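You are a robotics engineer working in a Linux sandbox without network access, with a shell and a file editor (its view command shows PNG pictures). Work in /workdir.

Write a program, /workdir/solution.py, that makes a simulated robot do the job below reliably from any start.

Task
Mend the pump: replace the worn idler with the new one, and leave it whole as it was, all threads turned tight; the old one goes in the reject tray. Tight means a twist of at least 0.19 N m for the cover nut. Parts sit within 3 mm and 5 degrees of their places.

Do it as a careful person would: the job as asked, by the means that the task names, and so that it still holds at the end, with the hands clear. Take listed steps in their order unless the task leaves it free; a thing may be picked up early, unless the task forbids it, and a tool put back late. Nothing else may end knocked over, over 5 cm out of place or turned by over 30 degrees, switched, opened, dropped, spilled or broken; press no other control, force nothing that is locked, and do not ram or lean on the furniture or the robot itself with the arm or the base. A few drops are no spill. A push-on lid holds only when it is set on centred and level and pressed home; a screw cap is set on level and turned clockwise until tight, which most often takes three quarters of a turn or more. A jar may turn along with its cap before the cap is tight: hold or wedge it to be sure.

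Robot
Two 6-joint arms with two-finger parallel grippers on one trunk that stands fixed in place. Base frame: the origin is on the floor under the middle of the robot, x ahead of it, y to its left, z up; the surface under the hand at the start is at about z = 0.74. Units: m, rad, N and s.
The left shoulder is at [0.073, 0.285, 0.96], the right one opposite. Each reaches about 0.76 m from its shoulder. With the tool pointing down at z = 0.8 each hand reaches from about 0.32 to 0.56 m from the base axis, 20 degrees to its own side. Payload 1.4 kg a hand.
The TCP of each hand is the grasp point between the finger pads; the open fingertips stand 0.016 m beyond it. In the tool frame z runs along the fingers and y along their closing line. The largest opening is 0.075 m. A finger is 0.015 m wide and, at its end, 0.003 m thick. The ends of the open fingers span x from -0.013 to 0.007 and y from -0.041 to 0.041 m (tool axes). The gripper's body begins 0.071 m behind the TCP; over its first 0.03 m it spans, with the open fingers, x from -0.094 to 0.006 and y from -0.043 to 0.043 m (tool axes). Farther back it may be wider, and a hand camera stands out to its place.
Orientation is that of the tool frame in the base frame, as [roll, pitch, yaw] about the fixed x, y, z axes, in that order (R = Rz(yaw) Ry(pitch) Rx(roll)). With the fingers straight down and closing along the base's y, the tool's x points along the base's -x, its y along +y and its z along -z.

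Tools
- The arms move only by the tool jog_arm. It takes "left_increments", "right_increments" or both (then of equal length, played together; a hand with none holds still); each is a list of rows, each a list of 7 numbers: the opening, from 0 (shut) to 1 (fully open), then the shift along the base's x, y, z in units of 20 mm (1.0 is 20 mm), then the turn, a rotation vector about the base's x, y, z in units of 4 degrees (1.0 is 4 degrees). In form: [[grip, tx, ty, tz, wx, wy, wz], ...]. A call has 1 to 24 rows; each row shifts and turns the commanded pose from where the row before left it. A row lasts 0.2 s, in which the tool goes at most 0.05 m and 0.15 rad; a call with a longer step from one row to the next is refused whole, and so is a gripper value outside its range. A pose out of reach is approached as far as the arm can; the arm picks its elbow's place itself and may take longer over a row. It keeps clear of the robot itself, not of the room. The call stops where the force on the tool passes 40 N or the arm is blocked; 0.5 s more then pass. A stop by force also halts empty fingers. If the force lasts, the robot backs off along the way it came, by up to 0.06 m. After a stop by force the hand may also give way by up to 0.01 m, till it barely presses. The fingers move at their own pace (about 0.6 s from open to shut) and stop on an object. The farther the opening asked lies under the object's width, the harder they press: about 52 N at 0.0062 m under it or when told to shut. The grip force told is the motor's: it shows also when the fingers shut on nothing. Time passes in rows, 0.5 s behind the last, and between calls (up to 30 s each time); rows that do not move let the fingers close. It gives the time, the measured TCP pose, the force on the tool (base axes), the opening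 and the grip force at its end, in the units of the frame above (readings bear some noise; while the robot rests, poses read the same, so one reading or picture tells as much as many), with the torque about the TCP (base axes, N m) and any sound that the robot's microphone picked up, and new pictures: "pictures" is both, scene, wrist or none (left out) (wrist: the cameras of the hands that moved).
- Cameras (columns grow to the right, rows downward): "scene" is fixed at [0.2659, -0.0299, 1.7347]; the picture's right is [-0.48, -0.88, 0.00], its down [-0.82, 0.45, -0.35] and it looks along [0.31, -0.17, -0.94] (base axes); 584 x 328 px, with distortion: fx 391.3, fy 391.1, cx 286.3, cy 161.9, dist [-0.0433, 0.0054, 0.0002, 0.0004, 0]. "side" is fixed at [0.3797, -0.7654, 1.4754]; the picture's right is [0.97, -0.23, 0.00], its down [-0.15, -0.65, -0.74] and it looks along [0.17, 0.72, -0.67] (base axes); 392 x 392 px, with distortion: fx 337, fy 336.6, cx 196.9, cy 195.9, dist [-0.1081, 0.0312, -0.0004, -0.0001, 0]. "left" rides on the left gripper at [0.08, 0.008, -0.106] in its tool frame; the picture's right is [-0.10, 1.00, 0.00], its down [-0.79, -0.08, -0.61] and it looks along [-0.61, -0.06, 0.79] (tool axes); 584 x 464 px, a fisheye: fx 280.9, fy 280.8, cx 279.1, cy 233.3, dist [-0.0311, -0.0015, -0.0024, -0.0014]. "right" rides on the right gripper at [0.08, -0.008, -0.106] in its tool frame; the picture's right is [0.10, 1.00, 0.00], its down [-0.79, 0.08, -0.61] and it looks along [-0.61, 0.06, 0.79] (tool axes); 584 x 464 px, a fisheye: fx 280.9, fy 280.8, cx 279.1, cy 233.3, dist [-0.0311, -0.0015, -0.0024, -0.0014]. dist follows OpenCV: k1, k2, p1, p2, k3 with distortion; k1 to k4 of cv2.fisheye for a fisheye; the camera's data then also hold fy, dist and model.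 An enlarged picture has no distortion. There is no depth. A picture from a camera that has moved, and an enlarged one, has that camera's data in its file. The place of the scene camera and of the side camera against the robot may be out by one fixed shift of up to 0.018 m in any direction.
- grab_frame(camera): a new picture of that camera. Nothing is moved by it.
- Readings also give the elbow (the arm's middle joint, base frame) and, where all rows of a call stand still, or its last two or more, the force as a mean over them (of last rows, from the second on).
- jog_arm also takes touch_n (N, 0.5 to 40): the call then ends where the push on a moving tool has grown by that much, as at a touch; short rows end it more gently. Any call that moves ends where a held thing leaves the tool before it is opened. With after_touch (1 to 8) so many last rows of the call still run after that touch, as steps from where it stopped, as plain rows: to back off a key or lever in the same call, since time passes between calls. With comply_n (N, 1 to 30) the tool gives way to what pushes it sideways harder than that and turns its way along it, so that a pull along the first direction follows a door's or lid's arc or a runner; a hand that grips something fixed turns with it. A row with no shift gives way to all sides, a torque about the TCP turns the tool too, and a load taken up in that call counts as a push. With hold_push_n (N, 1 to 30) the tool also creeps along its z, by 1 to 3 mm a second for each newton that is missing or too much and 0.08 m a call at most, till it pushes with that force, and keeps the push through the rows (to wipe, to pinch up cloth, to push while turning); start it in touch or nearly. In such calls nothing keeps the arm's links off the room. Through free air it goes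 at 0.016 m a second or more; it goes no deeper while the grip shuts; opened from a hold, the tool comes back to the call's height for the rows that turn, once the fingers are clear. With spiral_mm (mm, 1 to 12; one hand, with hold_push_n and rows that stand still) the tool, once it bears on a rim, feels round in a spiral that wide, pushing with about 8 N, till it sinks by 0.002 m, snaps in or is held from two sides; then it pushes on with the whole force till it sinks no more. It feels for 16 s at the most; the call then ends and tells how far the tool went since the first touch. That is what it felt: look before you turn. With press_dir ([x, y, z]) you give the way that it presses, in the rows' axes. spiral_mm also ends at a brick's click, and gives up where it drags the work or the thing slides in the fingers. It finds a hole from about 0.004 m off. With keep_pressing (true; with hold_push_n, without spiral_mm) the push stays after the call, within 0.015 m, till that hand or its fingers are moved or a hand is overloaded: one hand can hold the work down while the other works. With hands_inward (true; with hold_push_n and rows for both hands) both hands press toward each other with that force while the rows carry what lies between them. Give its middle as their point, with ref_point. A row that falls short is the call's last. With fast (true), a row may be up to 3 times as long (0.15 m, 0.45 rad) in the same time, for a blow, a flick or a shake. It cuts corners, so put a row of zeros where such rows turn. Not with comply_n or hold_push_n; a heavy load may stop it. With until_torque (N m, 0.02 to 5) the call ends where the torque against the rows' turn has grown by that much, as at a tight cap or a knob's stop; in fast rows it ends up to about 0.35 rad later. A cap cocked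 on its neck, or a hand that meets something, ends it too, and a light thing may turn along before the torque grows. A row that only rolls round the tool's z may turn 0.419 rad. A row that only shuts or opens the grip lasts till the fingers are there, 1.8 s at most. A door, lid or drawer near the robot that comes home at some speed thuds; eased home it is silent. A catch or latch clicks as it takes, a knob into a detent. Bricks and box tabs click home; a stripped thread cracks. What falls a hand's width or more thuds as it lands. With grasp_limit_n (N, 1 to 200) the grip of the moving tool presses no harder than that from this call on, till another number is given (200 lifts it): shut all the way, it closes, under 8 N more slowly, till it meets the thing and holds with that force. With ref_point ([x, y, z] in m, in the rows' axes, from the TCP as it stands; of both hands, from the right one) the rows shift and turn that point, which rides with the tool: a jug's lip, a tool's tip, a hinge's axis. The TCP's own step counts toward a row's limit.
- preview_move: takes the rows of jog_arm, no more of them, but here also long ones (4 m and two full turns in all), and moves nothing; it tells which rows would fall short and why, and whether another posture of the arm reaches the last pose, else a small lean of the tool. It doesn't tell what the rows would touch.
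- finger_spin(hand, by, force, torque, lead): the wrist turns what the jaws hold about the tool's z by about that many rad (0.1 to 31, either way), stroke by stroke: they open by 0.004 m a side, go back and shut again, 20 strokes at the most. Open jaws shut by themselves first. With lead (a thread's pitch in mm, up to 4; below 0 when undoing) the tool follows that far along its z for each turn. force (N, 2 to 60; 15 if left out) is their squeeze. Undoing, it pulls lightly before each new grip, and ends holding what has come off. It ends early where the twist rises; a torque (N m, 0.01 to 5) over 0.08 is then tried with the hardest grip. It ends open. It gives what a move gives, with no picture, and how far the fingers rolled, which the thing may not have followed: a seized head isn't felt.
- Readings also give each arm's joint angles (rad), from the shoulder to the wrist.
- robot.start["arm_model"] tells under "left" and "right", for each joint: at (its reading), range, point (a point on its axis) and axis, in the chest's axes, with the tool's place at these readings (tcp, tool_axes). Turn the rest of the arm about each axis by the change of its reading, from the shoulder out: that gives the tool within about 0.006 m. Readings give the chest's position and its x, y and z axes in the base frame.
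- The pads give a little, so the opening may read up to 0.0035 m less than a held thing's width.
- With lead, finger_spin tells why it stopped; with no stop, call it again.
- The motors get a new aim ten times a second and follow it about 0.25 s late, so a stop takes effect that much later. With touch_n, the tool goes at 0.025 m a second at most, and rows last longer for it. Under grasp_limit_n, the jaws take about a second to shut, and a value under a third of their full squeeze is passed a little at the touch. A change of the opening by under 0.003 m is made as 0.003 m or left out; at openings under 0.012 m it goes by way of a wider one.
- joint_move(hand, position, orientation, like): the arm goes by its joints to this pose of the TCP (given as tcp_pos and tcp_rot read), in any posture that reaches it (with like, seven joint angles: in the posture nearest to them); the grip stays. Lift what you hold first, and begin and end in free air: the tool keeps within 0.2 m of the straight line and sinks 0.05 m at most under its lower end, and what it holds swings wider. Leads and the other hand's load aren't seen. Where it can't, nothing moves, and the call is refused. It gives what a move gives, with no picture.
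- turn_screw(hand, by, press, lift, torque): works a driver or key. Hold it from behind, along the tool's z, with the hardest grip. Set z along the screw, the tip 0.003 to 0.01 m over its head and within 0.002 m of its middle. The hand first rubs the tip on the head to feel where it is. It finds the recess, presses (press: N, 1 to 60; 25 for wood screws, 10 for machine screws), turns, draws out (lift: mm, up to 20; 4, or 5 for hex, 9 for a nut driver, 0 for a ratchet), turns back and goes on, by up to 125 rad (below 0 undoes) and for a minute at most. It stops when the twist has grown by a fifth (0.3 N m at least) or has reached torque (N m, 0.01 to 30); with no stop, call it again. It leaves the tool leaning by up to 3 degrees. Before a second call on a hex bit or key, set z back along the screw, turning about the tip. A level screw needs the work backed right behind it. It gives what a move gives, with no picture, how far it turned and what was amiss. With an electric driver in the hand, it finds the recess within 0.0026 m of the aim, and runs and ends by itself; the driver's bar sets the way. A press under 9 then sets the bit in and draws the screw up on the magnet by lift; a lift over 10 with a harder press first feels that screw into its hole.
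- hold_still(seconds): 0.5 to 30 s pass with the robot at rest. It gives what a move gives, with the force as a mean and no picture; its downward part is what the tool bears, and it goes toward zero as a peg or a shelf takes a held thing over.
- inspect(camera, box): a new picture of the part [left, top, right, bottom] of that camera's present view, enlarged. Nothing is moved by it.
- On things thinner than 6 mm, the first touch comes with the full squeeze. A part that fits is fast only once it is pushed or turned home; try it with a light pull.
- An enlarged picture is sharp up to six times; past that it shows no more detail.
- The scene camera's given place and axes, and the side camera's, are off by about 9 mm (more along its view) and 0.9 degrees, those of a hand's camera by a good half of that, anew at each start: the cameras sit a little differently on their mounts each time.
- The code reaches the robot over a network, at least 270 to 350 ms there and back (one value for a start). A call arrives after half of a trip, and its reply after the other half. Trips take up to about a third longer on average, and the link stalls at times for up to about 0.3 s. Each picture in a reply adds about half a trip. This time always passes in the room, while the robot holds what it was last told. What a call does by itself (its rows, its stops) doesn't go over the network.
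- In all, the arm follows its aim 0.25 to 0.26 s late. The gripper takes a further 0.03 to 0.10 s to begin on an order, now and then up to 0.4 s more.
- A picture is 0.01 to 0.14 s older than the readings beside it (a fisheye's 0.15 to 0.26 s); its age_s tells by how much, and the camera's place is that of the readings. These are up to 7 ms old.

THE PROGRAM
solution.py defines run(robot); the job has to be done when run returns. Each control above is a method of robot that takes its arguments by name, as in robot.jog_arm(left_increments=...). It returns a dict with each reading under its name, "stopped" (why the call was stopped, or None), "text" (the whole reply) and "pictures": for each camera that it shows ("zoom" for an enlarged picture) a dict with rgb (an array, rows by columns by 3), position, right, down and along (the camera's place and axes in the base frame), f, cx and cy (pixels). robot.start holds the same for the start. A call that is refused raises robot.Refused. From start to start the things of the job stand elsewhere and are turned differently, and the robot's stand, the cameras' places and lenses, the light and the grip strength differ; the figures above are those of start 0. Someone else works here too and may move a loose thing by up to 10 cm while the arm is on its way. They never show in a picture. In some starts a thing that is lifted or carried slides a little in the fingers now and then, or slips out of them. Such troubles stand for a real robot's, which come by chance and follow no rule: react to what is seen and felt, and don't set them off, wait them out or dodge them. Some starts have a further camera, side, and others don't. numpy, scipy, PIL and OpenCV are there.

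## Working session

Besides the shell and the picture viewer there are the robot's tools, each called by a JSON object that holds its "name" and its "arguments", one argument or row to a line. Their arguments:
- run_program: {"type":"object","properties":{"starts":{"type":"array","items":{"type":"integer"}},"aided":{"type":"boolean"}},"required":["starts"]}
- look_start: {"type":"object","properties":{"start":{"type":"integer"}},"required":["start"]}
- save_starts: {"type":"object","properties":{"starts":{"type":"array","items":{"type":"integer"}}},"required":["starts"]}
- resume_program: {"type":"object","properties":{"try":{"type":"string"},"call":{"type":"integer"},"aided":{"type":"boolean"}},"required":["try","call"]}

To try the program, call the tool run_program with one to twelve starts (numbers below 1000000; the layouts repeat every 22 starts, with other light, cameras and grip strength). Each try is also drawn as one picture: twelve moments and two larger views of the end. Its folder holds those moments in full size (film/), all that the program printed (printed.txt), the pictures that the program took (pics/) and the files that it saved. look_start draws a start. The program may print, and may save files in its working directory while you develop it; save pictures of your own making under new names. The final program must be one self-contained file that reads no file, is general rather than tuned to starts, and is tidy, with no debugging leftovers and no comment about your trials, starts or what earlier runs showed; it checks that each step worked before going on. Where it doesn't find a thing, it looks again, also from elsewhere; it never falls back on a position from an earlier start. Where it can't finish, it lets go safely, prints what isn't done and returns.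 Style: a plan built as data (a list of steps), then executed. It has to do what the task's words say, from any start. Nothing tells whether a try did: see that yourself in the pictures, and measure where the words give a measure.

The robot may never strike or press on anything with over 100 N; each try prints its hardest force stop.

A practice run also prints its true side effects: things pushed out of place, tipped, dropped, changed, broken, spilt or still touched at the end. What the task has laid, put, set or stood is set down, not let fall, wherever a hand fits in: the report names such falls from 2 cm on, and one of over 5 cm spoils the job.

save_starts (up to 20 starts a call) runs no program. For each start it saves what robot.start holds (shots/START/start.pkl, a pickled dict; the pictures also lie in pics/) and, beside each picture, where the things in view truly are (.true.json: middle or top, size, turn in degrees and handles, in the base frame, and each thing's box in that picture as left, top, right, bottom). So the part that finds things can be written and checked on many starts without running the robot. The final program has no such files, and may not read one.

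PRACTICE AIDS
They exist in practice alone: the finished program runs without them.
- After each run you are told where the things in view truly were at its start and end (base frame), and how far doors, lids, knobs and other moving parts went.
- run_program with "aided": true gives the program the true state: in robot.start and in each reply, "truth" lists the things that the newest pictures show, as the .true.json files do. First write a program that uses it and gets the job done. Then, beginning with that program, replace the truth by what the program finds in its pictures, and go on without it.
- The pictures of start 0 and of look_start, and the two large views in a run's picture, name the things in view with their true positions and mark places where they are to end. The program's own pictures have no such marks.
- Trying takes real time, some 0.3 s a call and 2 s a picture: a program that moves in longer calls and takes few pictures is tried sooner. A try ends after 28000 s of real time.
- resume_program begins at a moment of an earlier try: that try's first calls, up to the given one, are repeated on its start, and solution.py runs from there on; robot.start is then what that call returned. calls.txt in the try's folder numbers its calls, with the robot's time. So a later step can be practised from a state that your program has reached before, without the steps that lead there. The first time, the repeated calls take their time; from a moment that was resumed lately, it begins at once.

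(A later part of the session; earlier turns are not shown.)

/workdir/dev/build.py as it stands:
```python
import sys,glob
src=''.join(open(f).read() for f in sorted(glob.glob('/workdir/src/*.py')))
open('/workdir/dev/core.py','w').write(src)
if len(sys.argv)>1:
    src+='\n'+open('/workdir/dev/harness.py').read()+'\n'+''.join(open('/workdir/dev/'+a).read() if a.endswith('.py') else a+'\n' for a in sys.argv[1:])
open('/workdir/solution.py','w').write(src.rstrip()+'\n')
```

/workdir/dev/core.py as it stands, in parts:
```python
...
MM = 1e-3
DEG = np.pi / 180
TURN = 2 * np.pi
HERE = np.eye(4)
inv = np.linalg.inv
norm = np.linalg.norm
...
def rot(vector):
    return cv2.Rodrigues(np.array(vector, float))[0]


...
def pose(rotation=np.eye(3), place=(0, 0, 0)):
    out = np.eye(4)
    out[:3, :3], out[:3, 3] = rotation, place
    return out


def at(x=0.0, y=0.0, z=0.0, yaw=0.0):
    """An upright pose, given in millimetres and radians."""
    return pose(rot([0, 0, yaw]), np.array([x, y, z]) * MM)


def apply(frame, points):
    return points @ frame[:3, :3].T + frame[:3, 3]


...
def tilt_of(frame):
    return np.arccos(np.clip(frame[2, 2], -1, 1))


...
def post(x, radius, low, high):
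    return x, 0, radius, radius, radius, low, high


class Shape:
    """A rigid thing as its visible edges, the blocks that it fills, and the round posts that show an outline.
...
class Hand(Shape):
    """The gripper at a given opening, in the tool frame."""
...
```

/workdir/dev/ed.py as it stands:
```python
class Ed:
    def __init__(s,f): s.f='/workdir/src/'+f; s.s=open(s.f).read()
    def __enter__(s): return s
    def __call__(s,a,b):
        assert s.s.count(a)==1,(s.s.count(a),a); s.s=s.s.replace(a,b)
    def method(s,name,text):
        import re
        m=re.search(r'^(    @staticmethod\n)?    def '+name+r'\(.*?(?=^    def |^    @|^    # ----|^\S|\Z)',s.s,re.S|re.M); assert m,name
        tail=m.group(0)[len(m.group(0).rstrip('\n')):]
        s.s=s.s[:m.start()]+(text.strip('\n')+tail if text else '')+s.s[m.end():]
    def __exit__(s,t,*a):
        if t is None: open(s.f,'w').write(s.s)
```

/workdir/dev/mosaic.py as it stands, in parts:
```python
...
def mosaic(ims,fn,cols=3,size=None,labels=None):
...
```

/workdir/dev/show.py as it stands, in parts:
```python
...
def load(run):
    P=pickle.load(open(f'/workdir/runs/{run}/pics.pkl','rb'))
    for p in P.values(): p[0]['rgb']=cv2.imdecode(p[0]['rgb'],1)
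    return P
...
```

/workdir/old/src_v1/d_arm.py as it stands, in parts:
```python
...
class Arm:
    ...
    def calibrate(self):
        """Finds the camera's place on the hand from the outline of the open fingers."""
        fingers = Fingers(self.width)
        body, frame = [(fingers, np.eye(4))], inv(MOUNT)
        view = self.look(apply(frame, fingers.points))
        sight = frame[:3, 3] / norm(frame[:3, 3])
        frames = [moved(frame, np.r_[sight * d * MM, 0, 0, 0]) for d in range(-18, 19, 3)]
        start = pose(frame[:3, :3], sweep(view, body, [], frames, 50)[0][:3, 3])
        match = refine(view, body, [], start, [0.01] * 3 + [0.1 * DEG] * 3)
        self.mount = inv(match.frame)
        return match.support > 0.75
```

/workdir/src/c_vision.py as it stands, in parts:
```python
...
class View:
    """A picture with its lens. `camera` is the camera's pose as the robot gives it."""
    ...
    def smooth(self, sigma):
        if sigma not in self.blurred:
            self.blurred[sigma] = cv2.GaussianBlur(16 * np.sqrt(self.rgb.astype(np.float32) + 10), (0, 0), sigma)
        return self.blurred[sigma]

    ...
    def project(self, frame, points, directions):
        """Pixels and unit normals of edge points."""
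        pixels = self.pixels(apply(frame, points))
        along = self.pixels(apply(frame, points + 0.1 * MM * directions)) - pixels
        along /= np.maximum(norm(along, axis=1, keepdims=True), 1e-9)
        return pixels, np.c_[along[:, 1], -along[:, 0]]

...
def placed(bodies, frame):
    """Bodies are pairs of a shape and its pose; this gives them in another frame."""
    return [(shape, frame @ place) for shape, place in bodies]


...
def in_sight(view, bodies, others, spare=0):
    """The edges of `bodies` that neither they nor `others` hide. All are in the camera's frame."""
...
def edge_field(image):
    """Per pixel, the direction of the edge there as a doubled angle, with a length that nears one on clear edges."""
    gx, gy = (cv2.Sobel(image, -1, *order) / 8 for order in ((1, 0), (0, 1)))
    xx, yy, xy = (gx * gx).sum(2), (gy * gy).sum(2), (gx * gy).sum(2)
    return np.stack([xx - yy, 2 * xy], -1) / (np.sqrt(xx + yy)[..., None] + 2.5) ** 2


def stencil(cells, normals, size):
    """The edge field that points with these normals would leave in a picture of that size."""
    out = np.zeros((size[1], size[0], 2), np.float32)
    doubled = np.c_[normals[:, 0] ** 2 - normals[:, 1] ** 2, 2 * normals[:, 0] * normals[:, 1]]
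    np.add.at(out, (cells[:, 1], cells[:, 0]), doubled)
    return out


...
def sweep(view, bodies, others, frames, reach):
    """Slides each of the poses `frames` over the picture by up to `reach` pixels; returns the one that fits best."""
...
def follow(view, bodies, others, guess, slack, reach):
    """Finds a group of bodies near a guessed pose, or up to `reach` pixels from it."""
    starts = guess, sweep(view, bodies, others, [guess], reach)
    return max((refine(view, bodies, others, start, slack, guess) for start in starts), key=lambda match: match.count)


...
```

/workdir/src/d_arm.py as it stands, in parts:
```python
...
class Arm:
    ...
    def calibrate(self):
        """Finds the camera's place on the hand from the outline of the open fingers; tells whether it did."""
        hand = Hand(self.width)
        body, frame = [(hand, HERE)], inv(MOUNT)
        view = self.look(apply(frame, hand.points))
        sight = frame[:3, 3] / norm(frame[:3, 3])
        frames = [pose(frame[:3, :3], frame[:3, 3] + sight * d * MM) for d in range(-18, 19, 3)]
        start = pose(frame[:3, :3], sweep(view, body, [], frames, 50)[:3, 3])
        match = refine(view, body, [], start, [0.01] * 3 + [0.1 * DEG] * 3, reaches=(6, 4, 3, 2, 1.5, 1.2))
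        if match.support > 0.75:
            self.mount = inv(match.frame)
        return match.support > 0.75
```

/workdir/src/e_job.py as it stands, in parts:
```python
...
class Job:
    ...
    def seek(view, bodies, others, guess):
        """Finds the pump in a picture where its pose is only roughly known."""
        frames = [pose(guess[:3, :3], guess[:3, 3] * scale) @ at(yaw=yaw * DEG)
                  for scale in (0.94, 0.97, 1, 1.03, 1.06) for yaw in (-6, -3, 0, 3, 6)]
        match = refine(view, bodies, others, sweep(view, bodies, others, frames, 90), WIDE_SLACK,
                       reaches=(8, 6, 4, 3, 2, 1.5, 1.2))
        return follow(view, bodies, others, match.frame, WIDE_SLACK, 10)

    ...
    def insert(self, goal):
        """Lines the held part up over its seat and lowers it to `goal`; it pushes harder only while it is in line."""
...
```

View /workdir/dev/m1.png

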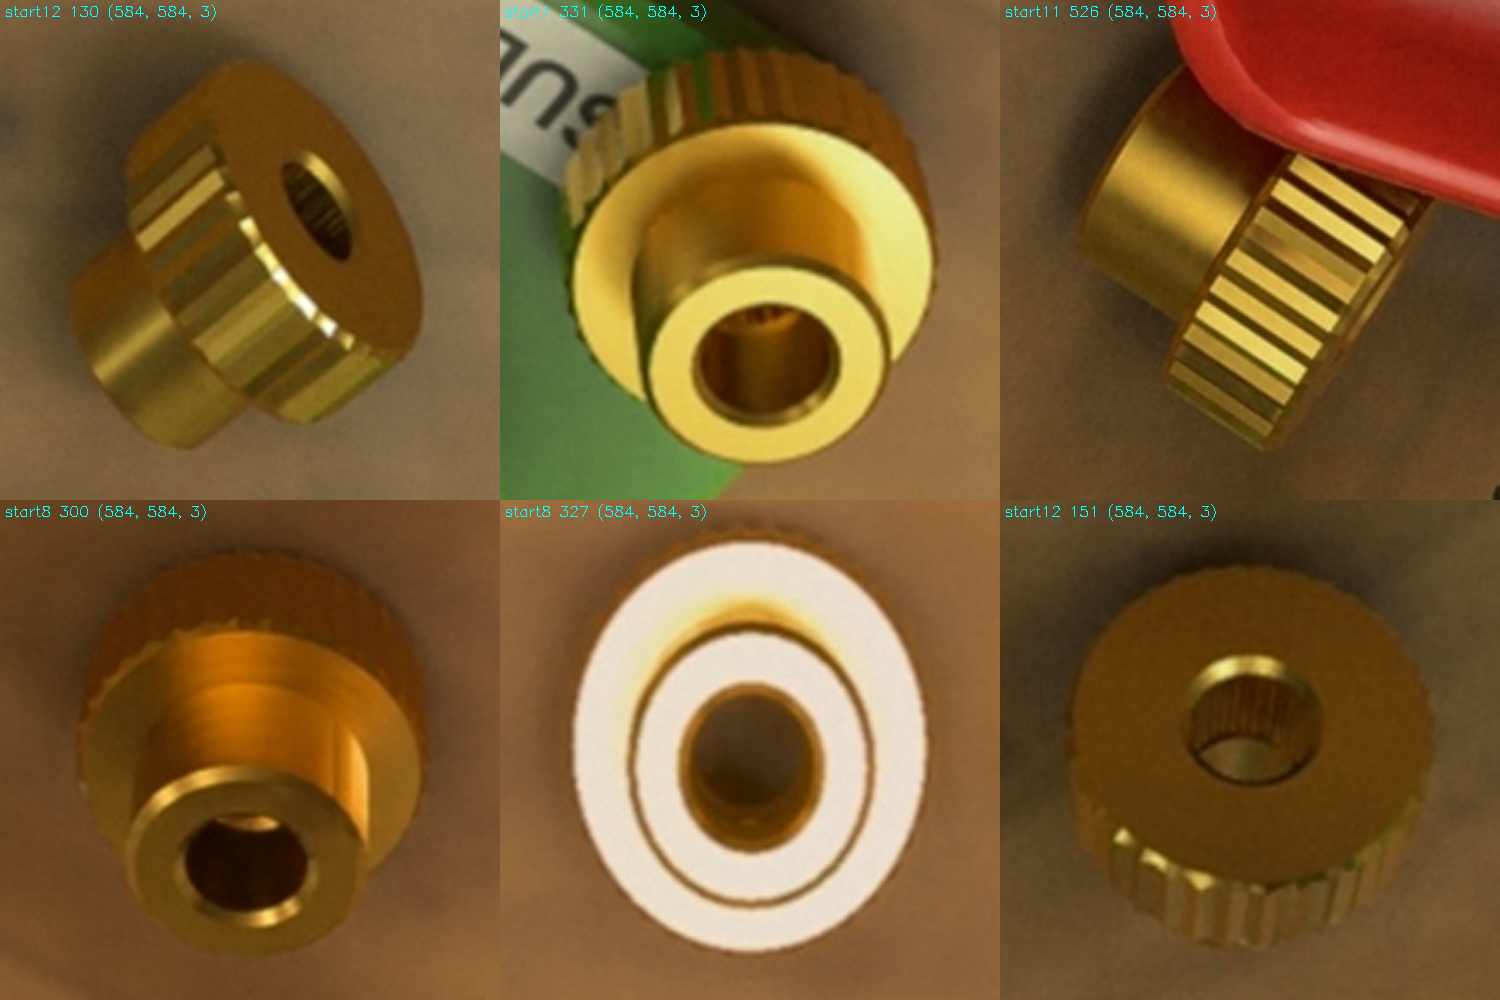

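```bash
cd /workdir; cat > dev/p1.py <<'E'
from ed import Ed
import re
with Ed('c_vision.py') as e:
    e.s=re.sub(r'def sweep\(.*?\n\n\ndef refine','''def sweep(view, bodies, others, frames, reach, cell=2, keep=1):
    """Slides each of the poses `frames` over the picture by up to `reach` pixels; returns the few that fit best."""
    span = int(reach / cell) + 1
    field = cv2.resize(edge_field(view.smooth(max(2, cell / 2.5))), None, fx=1 / cell, fy=1 / cell,
                       interpolation=cv2.INTER_AREA)
    field = np.pad(cv2.GaussianBlur(field, (0, 0), 0.6), [(2 * span + 2,) * 2] * 2 + [(0, 0)])
    results = [(-np.inf, frames[0])]
    for frame in frames:
        points, directions = in_sight(view, placed(bodies, frame), others, reach)
        if len(points) >= 20:
            pixels, normals = view.project(HERE, points, directions)
            cells = np.floor((pixels + 0.5) / cell).astype(int) + span + 2
            low, high = cells.min(0), cells.max(0) + 1
            score = cv2.matchTemplate(field[low[1]:high[1] + 2 * span, low[0]:high[0] + 2 * span],
                                      stencil(cells - low, normals, high - low), cv2.TM_CCORR)
            shift = (np.array(np.unravel_index(score.argmax(), score.shape))[::-1] - span) * cell
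            middle = points.mean(0)
            aim = middle + np.r_[shift / view.focal, 0] * middle[2]
            aim *= norm(middle) / norm(aim) * (aim[2] / norm(aim) / (middle[2] / norm(middle))) ** -1.5
            swing = rot(np.cross(middle / norm(middle), aim / norm(aim)))
            results.append((score.max() / len(points) ** 0.7, pose(swing, aim - swing @ middle) @ frame))
    return [frame for _, frame in sorted(results, key=lambda result: -result[0])[:keep]]


def refine''',e.s,flags=re.S)
    e('starts = guess, sweep(view, bodies, others, [guess], reach)','starts = guess, *sweep(view, bodies, others, [guess], reach)')
with Ed('d_arm.py') as e: e('frames, 50)[:3, 3])','frames, 50)[0][:3, 3])')
with Ed('e_job.py') as e: e('sweep(view, bodies, others, frames, 90), WIDE','sweep(view, bodies, others, frames, 90)[0], WIDE')
E
cd dev; python3 p1.py; cd ..; python3 dev/build.py; cat > dev/ba3.py <<'E'
import sys,time; sys.path.insert(0,'/workdir/dev')
from show import *
np.set_printoptions(precision=2,suppress=True,linewidth=200)
names='r_top r_bore_top z_up z_low r_under z_under r_boss r_face z_ch r_bore_bot r_head'.split()
p=np.array([12.3,4.95,20.3,11.7,12.3,11,8,7.5,0.5,4.9,13.])
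def make(p):
    def rg(r,z,n): a=np.arange(n)*TURN/n; return np.c_[r*np.cos(a),r*np.sin(a),np.full(n,z),-np.sin(a),np.cos(a),0*a]
    return Shape([rg(p[0],21,70),rg(p[1],21,36),rg(p[10],p[2],50),rg(p[10],p[3],50),rg(p[4],p[5],70),rg(p[7],0,50),rg(p[6],p[8],40),rg(p[9],0,36)],
        [post(0,12.2,11.1,20.95),post(0,7.4,0.05,11.2)],[post(0,p[10],11.8,20.2),post(0,p[6],0.6,11.2)],period=0)
S=make(p); V=[]
ori=[rot([0,0,a*DEG])@rot([0,t*DEG,0]) for t in (0,22,45,68,90,112,135,158,180) for a in (range(0,360,20) if t%180 else [0])]
cases=[('017_start12',(130,136,142,151)),('017_start1',(305,331)),('013_start8',(300,308,323,327)),('017_start13',(503,511,519)),('017_start3',(611,))]
for run in ('017_start4','017_start5','017_start10','017_start15'):
    import re; ids=[int(x) for x in re.findall(r'examine #(\d+) \w+ nut True',open(f'/workdir/runs/{run}/log.txt').read())]; cases.append((run,ids[::4]))
for run,ids in cases[:4]+cases[5:]:
    P=load(run)
    for i in ids:
        pic,s=P[i]; v=View(pic); C=s['tool']@s['mount']; t0=time.time()
        others=[(Hand(s['width']),inv(s['mount']))]
        if s['held']: starts=[inv(s['mount'])@s['in_hand']]
        else:
            d=C[:3,:3]@np.r_[(v.size/2-v.centre)/v.focal,1]; c=C[:3,3]+d*((0.012+0.012*(run=='017_start1')-C[2,3])/d[2])
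            frames=[inv(C)@pose(R,c)@at(z=-10.5) for R in ori]
            cell=max(2,round(v.focal[0]*MM/norm(c-C[:3,3])))
            starts=sweep(v,[(S,HERE)],[],frames,200,cell,8)
        t1=time.time()
        ms=[refine(v,[(S,HERE)],others,f,[.01,.01,.01,.3,.3,1e-4],reaches=(10,7,5,3,2,1.5,1.2)) for f in starts]
        m=max(ms,key=lambda m:m.count); W=C@m.frame
        print(run,i,f'{t1-t0:.1f}s {time.time()-t1:.1f}s',[(int(x.count),round(float(x.support),2)) for x in ms[:5]],'tilt %.0f'%(tilt_of(W)/DEG),apply(W,np.array([0,0,.0105]))*1000)
        V.append([v,others,m.frame,C,f'{run[4:]} {i}'])
pickle.dump(V,open('/workdir/dev/nutviews.pkl','wb'))
ims=[]
for v,o,F,C,l in V:
    c=v.pixels(apply(F,np.array([[0,0,.0105]])))[0]; sc=v.focal[0]/F[2,3]*0.019
    M=np.array([[150/sc,0,150-c[0]*150/sc],[0,150/sc,150-c[1]*150/sc]]); im=cv2.warpAffine(v.rgb,M,(300,300),flags=cv2.INTER_CUBIC)
    for q in v.pixels(in_sight(v,[(S,F)],o)[0])@M[:,:2].T+M[:,2]: im[int(q[1])%300,int(q[0])%300]=(0,255,255)
    ims.append(im)
mosaic(ims[:20],'/workdir/dev/m1.png',5,300,[x[4] for x in V])
E
python3 dev/ba3.py
```

```text
017_start12 130 0.6s 0.2s [(205, 0.74), (80, 0.31), (95, 0.42), (82, 0.33), (75, 0.35)] tilt 68 [  96.62 -132.4    13.45]
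017_start12 136 0.7s 0.2s [(89, 0.38), (218, 0.8), (73, 0.4), (80, 0.42), (114, 0.39)] tilt 68 [  96.46 -132.32   13.  ]
017_start12 142 0.6s 0.2s [(50, 0.17), (222, 0.81), (46, 0.15), (85, 0.35), (87, 0.35)] tilt 68 [  97.14 -132.67   14.17]
017_start12 151 0.6s 0.3s [(99, 0.34), (88, 0.31), (111, 0.38), (154, 0.71), (17, 0.1)] tilt 68 [  99.14 -129.51   12.39]
017_start1 305 0.6s 0.3s [(204, 0.69), (142, 0.49), (200, 0.68), (195, 0.66), (199, 0.68)] tilt 179 [-68.58 -42.31  24.33]
017_start1 331 0.5s 0.3s [(181, 0.62), (183, 0.62), (181, 0.62), (137, 0.45), (183, 0.63)] tilt 179 [-68.84 -42.65  24.64]
013_start8 300 0.5s 0.2s [(0, 0.0), (0, 0.0), (193, 0.67), (6, 0.04), (114, 0.39)] tilt 177 [  79.64 -165.2     9.32]
013_start8 308 0.5s 0.3s [(6, 0.04), (0, 0.0), (198, 0.69), (100, 0.37), (97, 0.36)] tilt 178 [  76.47 -164.56    8.71]
013_start8 323 0.5s 0.3s [(188, 0.66), (104, 0.4), (103, 0.39), (80, 0.47), (74, 0.36)] tilt 178 [ 110.85 -100.35   10.89]
013_start8 327 0.5s 0.2s [(147, 0.55), (84, 0.47), (85, 0.48), (108, 0.36), (144, 0.53)] tilt 178 [ 111.15 -101.55    5.55]
017_start13 503 0.0s 0.0s [(169, 0.83)] tilt 2 [60.8   1.5  95.99]
017_start13 511 0.0s 0.0s [(171, 0.84)] tilt 0 [58.93  0.11 77.15]
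017_start13 519 0.0s 0.0s [(169, 0.82)] tilt 1 [56.65  2.3  80.79]
017_start4 120 0.5s 0.2s [(104, 0.44), (78, 0.43), (102, 0.37), (86, 0.34), (111, 0.4)] tilt 151 [155.59 -14.46  23.82]
017_start4 436 0.5s 0.2s [(0, 0.0), (0, 0.0), (82, 0.57), (107, 0.56), (48, 0.21)] tilt 95 [125.21  -8.26  38.08]
017_start4 483 0.5s 0.2s [(10, 0.13), (0, 0.0), (97, 0.42), (0, 0.0), (10, 0.24)] tilt 146 [  96.25 -119.26   31.53]
017_start5 129 0.5s 0.2s [(0, 0.0), (4, 0.04), (0, 0.0), (103, 0.45), (109, 0.39)] tilt 153 [-110.74 -120.28   24.36]
017_start5 429 0.5s 0.2s [(4, 0.03), (3, 0.02), (101, 0.45), (54, 0.35), (65, 0.34)] tilt 152 [-106.75 -119.63   24.88]
017_start5 489 0.6s 0.2s [(115, 0.41), (113, 0.39), (120, 0.41), (109, 0.39), (74, 0.39)] tilt 152 [ 106.75 -169.6    22.64]
017_start10 127 0.5s 0.2s [(98, 0.34), (104, 0.37), (117, 0.4), (111, 0.39), (81, 0.32)] tilt 153 [  -5.38 -150.67   23.96]
017_start10 402 0.5s 0.3s [(98, 0.35), (100, 0.35), (113, 0.38), (107, 0.37), (118, 0.43)] tilt 152 [  -4.37 -148.61   21.82]
017_start10 438 0.5s 0.2s [(112, 0.39), (105, 0.37), (107, 0.38), (113, 0.41), (75, 0.4)] tilt 152 [174.5  -50.18  23.43]
017_start15 122 0.5s 0.3s [(103, 0.36), (95, 0.33), (31, 0.17), (204, 0.82), (92, 0.32)] tilt 1 [  79.38 -132.29   10.44]
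017_start15 431 0.5s 0.2s [(109, 0.37), (109, 0.39), (110, 0.38), (94, 0.34), (107, 0.37)] tilt 153 [  79.51 -137.77   22.56]
017_start15 461 0.5s 0.2s [(120, 0.43), (115, 0.4), (108, 0.38), (117, 0.42), (16, 0.09)] tilt 152 [151.8   -4.38  22.83]
017_start15 469 0.5s 0.2s [(30, 0.13), (9, 0.06), (51, 0.23), (36, 0.2), (94, 0.34)] tilt 143 [150.75   0.34  18.18]
```

View /workdir/dev/m1.png

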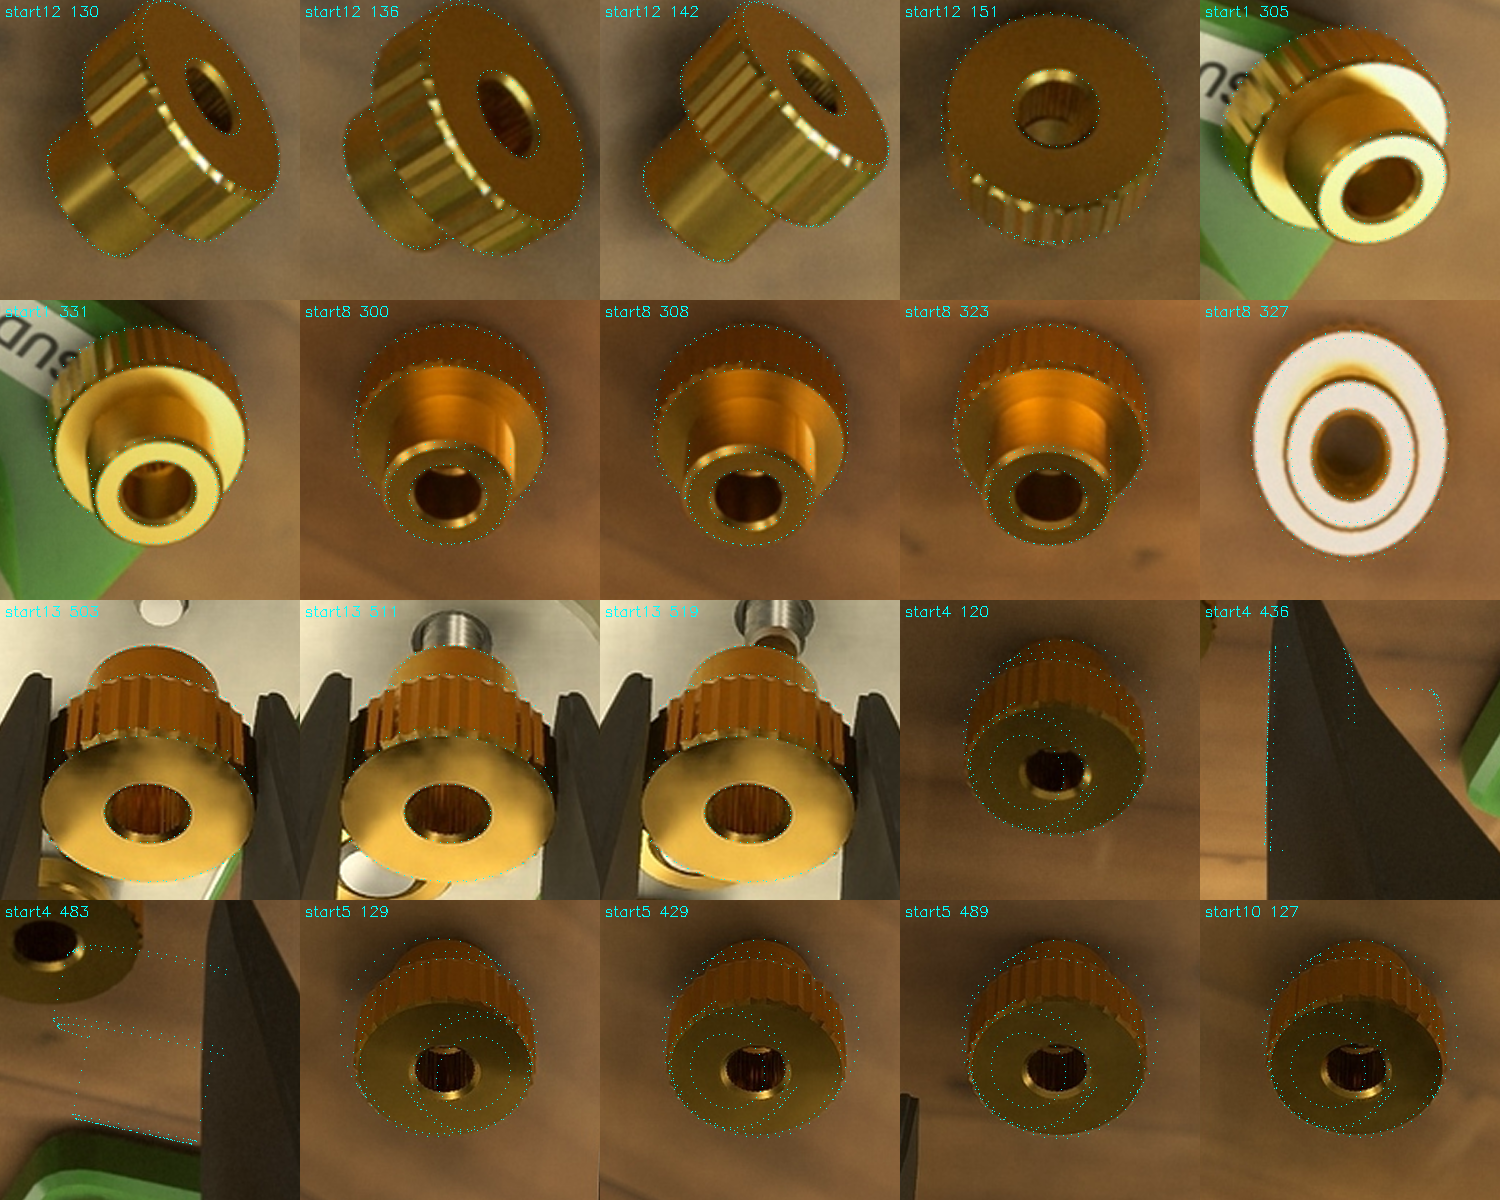

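```bash
cd /workdir && wc -l src/*.py && cat src/a_geometry.py src/b_shapes.py
```

```text
   72 src/a_geometry.py
  168 src/b_shapes.py
  256 src/c_vision.py
  237 src/d_arm.py
  660 src/e_job.py
 1393 total
"""Mends the pump: takes it apart, swaps the worn idler for the new one and builds it up again.

The right arm does the work. All poses are kept in the pump's frame: its origin lies on the bench under the pump's
middle, x runs from the driving gear to the idler and z up. The hand's camera finds each thing by its edges.
"""
import cv2
import numpy as np
from scipy.spatial.transform import Rotation

MM = 1e-3
DEG = np.pi / 180
TURN = 2 * np.pi
HERE = np.eye(4)
inv = np.linalg.inv
norm = np.linalg.norm


class Trouble(Exception):
    """A step did not work out."""


# ---------------------------------------------------------------- geometry

def rot(vector):
    return cv2.Rodrigues(np.array(vector, float))[0]


def rvec(matrix):
    return Rotation.from_matrix(matrix[:3, :3]).as_rotvec()


def pose(rotation=np.eye(3), place=(0, 0, 0)):
    out = np.eye(4)
    out[:3, :3], out[:3, 3] = rotation, place
    return out


def at(x=0.0, y=0.0, z=0.0, yaw=0.0):
    """An upright pose, given in millimetres and radians."""
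    return pose(rot([0, 0, yaw]), np.array([x, y, z]) * MM)


def apply(frame, points):
    return points @ frame[:3, :3].T + frame[:3, 3]


def gap(here, there):
    """The shift and the turn that lead from one pose to another, in their common axes."""
    return np.concatenate([there[:3, 3] - here[:3, 3], rvec(there[:3, :3] @ here[:3, :3].T)])


def moved(frame, step):
    return pose(rot(step[3:]) @ frame[:3, :3], frame[:3, 3] + step[:3])


def raised(frame, height):
    return pose(frame[:3, :3], frame[:3, 3] + [0, 0, height])


def yaw_of(frame):
    return np.arctan2(frame[1, 0] - frame[0, 1] * np.sign(frame[2, 2]),
                      frame[0, 0] + frame[1, 1] * np.sign(frame[2, 2]))


def tilt_of(frame):
    return np.arccos(np.clip(frame[2, 2], -1, 1))


def wrap(angle, period=TURN):
    return (angle + period / 2) % period - period / 2


# ---------------------------------------------------------------- shapes (millimetres)

def line(corners, z=None, step=2.0, closed=False):
    """Points and directions along a polyline, at the height z if its corners are plane."""
    corners = np.array(corners, float)
    if z is not None:
        corners = np.c_[corners, np.full(len(corners), z)]
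    out = []
    for a, b in zip(corners if closed else corners[:-1], np.roll(corners, -1, 0)):
        n = max(1, round(norm(b - a) / step))
        share = (np.arange(n)[:, None] + 1) / (n + 1)
        out.append(np.c_[a + share * (b - a), np.tile((b - a) / norm(b - a), (n, 1))])
    return np.vstack(out)


def ring(x, radius, z, step=1.5):
    n = round(TURN * radius / step)
    c, s = np.cos(np.arange(n) * TURN / n), np.sin(np.arange(n) * TURN / n)
    return np.c_[x + radius * c, radius * s, np.full(n, z), -s, c, np.zeros(n)]


def oval(half_x, half_y, radius, z, step=2.5):
    """The outline of a rectangle with round corners."""
    a, b = half_x - radius, half_y - radius
    arcs = ring(0, radius, z, step)
    arcs[:, :2] += np.where(arcs[:, :2] < 0, -1, 1) * [a, b]
    sides = [line([(-a, s * half_y), (a, s * half_y)], z, step) for s in (1, -1) if a > 1]
    sides += [line([(s * half_x, -b), (s * half_x, b)], z, step) for s in (1, -1) if b > 1]
    return np.vstack([arcs] + sides)


def hexagon(x, y, radius, z):
    angles = (30 + 60 * np.arange(6)) * DEG
    return line(np.c_[x + radius * np.cos(angles), y + radius * np.sin(angles)], z, closed=True)


def teeth(z):
    flank = np.array([(13.9, 1.72), (15.5, 2.04), (17.3, 2.05), (19.2, 1.15), (20.8, 0.2)])
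    tooth = np.vstack([flank * [1, -1], flank[::-1]])
    return line(np.vstack([tooth @ rot([0, 0, k * TOOTH])[:2, :2].T for k in range(12)]), z, closed=True)


def between(edges, low, high):
    """The part of some edges that lies between two values of x."""
    return edges[(edges[:, 0] > low) & (edges[:, 0] < high)]


def post(x, radius, low, high):
    return x, 0, radius, radius, radius, low, high


class Shape:
    """A rigid thing as its visible edges, the blocks that it fills, and the round posts that show an outline.

    A block is (x, y, half length, half width, corner radius, bottom, top). The shape looks the same after a turn
    by `period`, which is zero for a round one."""

    def __init__(self, edges, blocks, posts=(), period=TURN):
        edges = np.vstack(edges)
        self.points, self.directions = edges[:, :3] * MM, edges[:, 3:]
        self.blocks = np.array([*blocks, *posts], float) * MM
        self.posts = np.array(posts, float).reshape(-1, 7) * MM
        self.period = period
        b = self.blocks
        self.low = np.r_[(b[:, :2] - b[:, 2:4]).min(0), b[:, 5].min()]
        self.high = np.r_[(b[:, :2] + b[:, 2:4]).max(0), b[:, 6].max()]

    def outline(self, eye):
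        """Edge points and their directions as seen from a point in the shape's frame."""
        points, directions = [self.points], [self.directions]
        for x, y, radius, _, _, low, high in self.posts:
            heights = np.arange(low + MM, high - 0.5 * MM, 1.5 * MM)
            away = eye[:2] - [x, y]
            if norm(away) > max(2 * radius, 0.25 * abs(eye[2] - high)):
                for side in (1, -1):
                    a = np.arctan2(away[1], away[0]) + side * np.arccos(radius / norm(away))
                    points.append(np.c_[np.tile([x + radius * np.cos(a), y + radius * np.sin(a)],
                                                (len(heights), 1)), heights])
                    directions.append(np.tile([0.0, 0.0, 1.0], (len(heights), 1)))
        return np.vstack(points), np.vstack(directions)

    def holds(self, points, margin):
        """Which points lie inside the shape, widened by a margin."""
        inside = np.zeros(len(points), bool)
        near = np.flatnonzero(((points > self.low - margin) & (points < self.high + margin)).all(1))
        p = points[near]
        for x, y, half_x, half_y, radius, low, high in self.blocks if len(near) else ():
            dx = np.maximum(abs(p[:, 0] - x) - half_x + radius, 0)
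            dy = np.maximum(abs(p[:, 1] - y) - half_y + radius, 0)
            inside[near] |= (np.hypot(dx, dy) < radius + margin) & (p[:, 2] > low) & (p[:, 2] < high)
        return inside

    def hull(self):
        """Points round the shape's bottom and top."""
        rims = [oval(*block[2:5] / MM, z / MM, 6)[:, :3] * MM + [*block[:2], 0]
                for block in self.blocks for z in block[5:]]
        return np.vstack(rims)


class Hand(Shape):
    """The gripper at a given opening, in the tool frame."""

    OUTLINE = np.array([(5, 17.5, -35), (4.85, 7.63, -10.9), (5, 2.8, 16), (5, 0.07, 16), (-7.44, 0, 16),
                        (-33.6, 0.82, -15)])

    def __init__(self, opening):
        self.half = opening / 2 / MM
        edges = [line((self.OUTLINE + [0, self.half, 0]) * [1, side, 1], step=1.2) for side in (1, -1)]
        super().__init__(edges, [(-44, 0, 50, 90, 1, -100, 16)])

    @staticmethod
    def finger(z):
        """A finger's back edge and its thickness at a height."""
        return -7.5 + 0.85 * (z - 16), np.interp(z, [-71, -35, -10.9, 16], [34, 17.5, 7.6, 2.8])

    def holds(self, points, margin):
        """Which points the hand hides."""
        x, y, z = points.T / MM
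        y, (back, thickness), blur = abs(y) - self.half, self.finger(z), 0.8
        finger = ((z < 16 + blur) & (z > -71) & (x < 5 + blur) & (x > back - blur)
                  & (y > -blur) & (y < thickness + blur))
        return finger | ((z < -60) & (z > -100) & (x < 8) & (x > -95) & (y < 50))

    def hull(self):
        """Points on the fingers, under the gripper's body and round the camera."""
        points = []
        for z in np.arange(16, -71, -4.5):
            back, thickness = self.finger(z)
            points += [(x, side * (self.half + y), z) for x in np.linspace(back, 5, int(2.5 - back / 6))
                       for y in (0, thickness) for side in (1, -1)]
        points += [(x, y, -67) for x in range(-96, 10, 7) for y in range(-45, 46, 9)]
        points += [(80 + x, y - 8, z) for x in range(-24, 25, 8) for y in range(-24, 25, 8) for z in (-90, -130)]
        return np.array(points, float) * MM


TOOTH = TURN / 12
STUD_X, AXLE_X = 58, 18
FLOOR_Z, DECK_Z, COVER_TOP_Z, STUD_TOP_Z, PULLEY_Z, SHAFT_TOP_Z = 24, 42, 56, 63, 82, 99.4

BASE = Shape(
    [oval(85.1, 50.1, 10.5, 9.7), oval(83.1, 48.1, 8.5, 12), oval(71.5, 28.6, 28.6, 42.1),
     line([(-62.1, -46.65), (-15.9, -46.65), (-15.9, -35.35), (-62.1, -35.35)], 12, closed=True),
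     between(ring(AXLE_X, 21.76, 42.1), 1, 50), between(ring(-AXLE_X, 21.76, 42.1), -50, -1),
     ring(STUD_X, 3, STUD_TOP_Z, 1), ring(-STUD_X, 3, STUD_TOP_Z, 1),
     ring(-AXLE_X, 7, 81.1), ring(-AXLE_X, 3.8, SHAFT_TOP_Z, 1)]
    + [hexagon(a * 72, b * 38, 5.55, 16.6) for a in (1, -1) for b in (1, -1)],
    [(0, 0, 85, 50, 10, 0, 9.7), (0, 0, 72, 29, 29, 0, 41.8), (0, 0, 6.5, 51, 1, 20, 35), (0, 0, 10, 37, 1, 16, 38)],
    [post(-AXLE_X, 7, DECK_Z, 81), post(-AXLE_X, 5, 81, 98.5), post(STUD_X, 3.85, 50, 62), post(-STUD_X, 3.85, 50, 62)])
DRIVE = Shape([teeth(17.9)], [post(0, 14, 0, 17.5)])
KEY = np.array([(x, y, z) for x in (5.2, 5.8, 6.4) for y in np.linspace(-1.6, 1.6, 9) for z in range(61, 70)]) * MM
COVER = Shape(
    [oval(72.1, 29.1, 29.1, 13)] + [ring(x, 5.27, 14.1) for x in (STUD_X, -STUD_X)]
    + [ring(x, radius, 21.1) for x in (AXLE_X, -AXLE_X) for radius in (11.39, 7.8)],
    [(0, 0, 72, 29, 29, 0, 12.8)], [post(x, 12, 14, 20.5) for x in (AXLE_X, -AXLE_X)], period=TURN / 2)
NUT = Shape([ring(0, 12.2, 21, 1), ring(0, 4.97, 21, 0.8), ring(0, 13, 10, 1.5)],
            [post(0, 12.8, 10, 20.5), post(0, 7.5, 0, 10)], period=0)
PULLEY = Shape(
    [ring(0, 25.6, 15.1), ring(0, 26, 13.7), ring(0, 26, 3.1), ring(0, 10.87, 16),
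     between(ring(0, 5.64, 16, 1), -6, 4.6)],
    [post(0, 25.5, 13.5, 15), post(0, 25.5, 0, 3), post(0, 18, 0, 15.5)], period=0)
KEYWAY = Shape([between(ring(0, 5, 16, 0.5), -6, 4.3), line([(4.6, -2.1), (7, -2.1), (7, 2.1), (4.6, 2.1)], 16, 0.25)],
               [post(0, 18, 0, 15.5)])
IDLER = Shape([teeth(17.9), ring(0, 6, 40.2, 1)], [post(0, 20.5, 0, 17.5)], [post(0, 6.95, 18, 39)], period=TOOTH)
TRAY = Shape([oval(65, 50, 12, 28), oval(62, 47, 9, 28)],
             [(0, 0, 65, 50, 12, 0, 4)] + [(s * 63.5, 0, 2, 48, 1, 0, 27) for s in (1, -1)]
             + [(0, s * 48.5, 63, 2, 1, 0, 27) for s in (1, -1)], period=TURN / 2)
```

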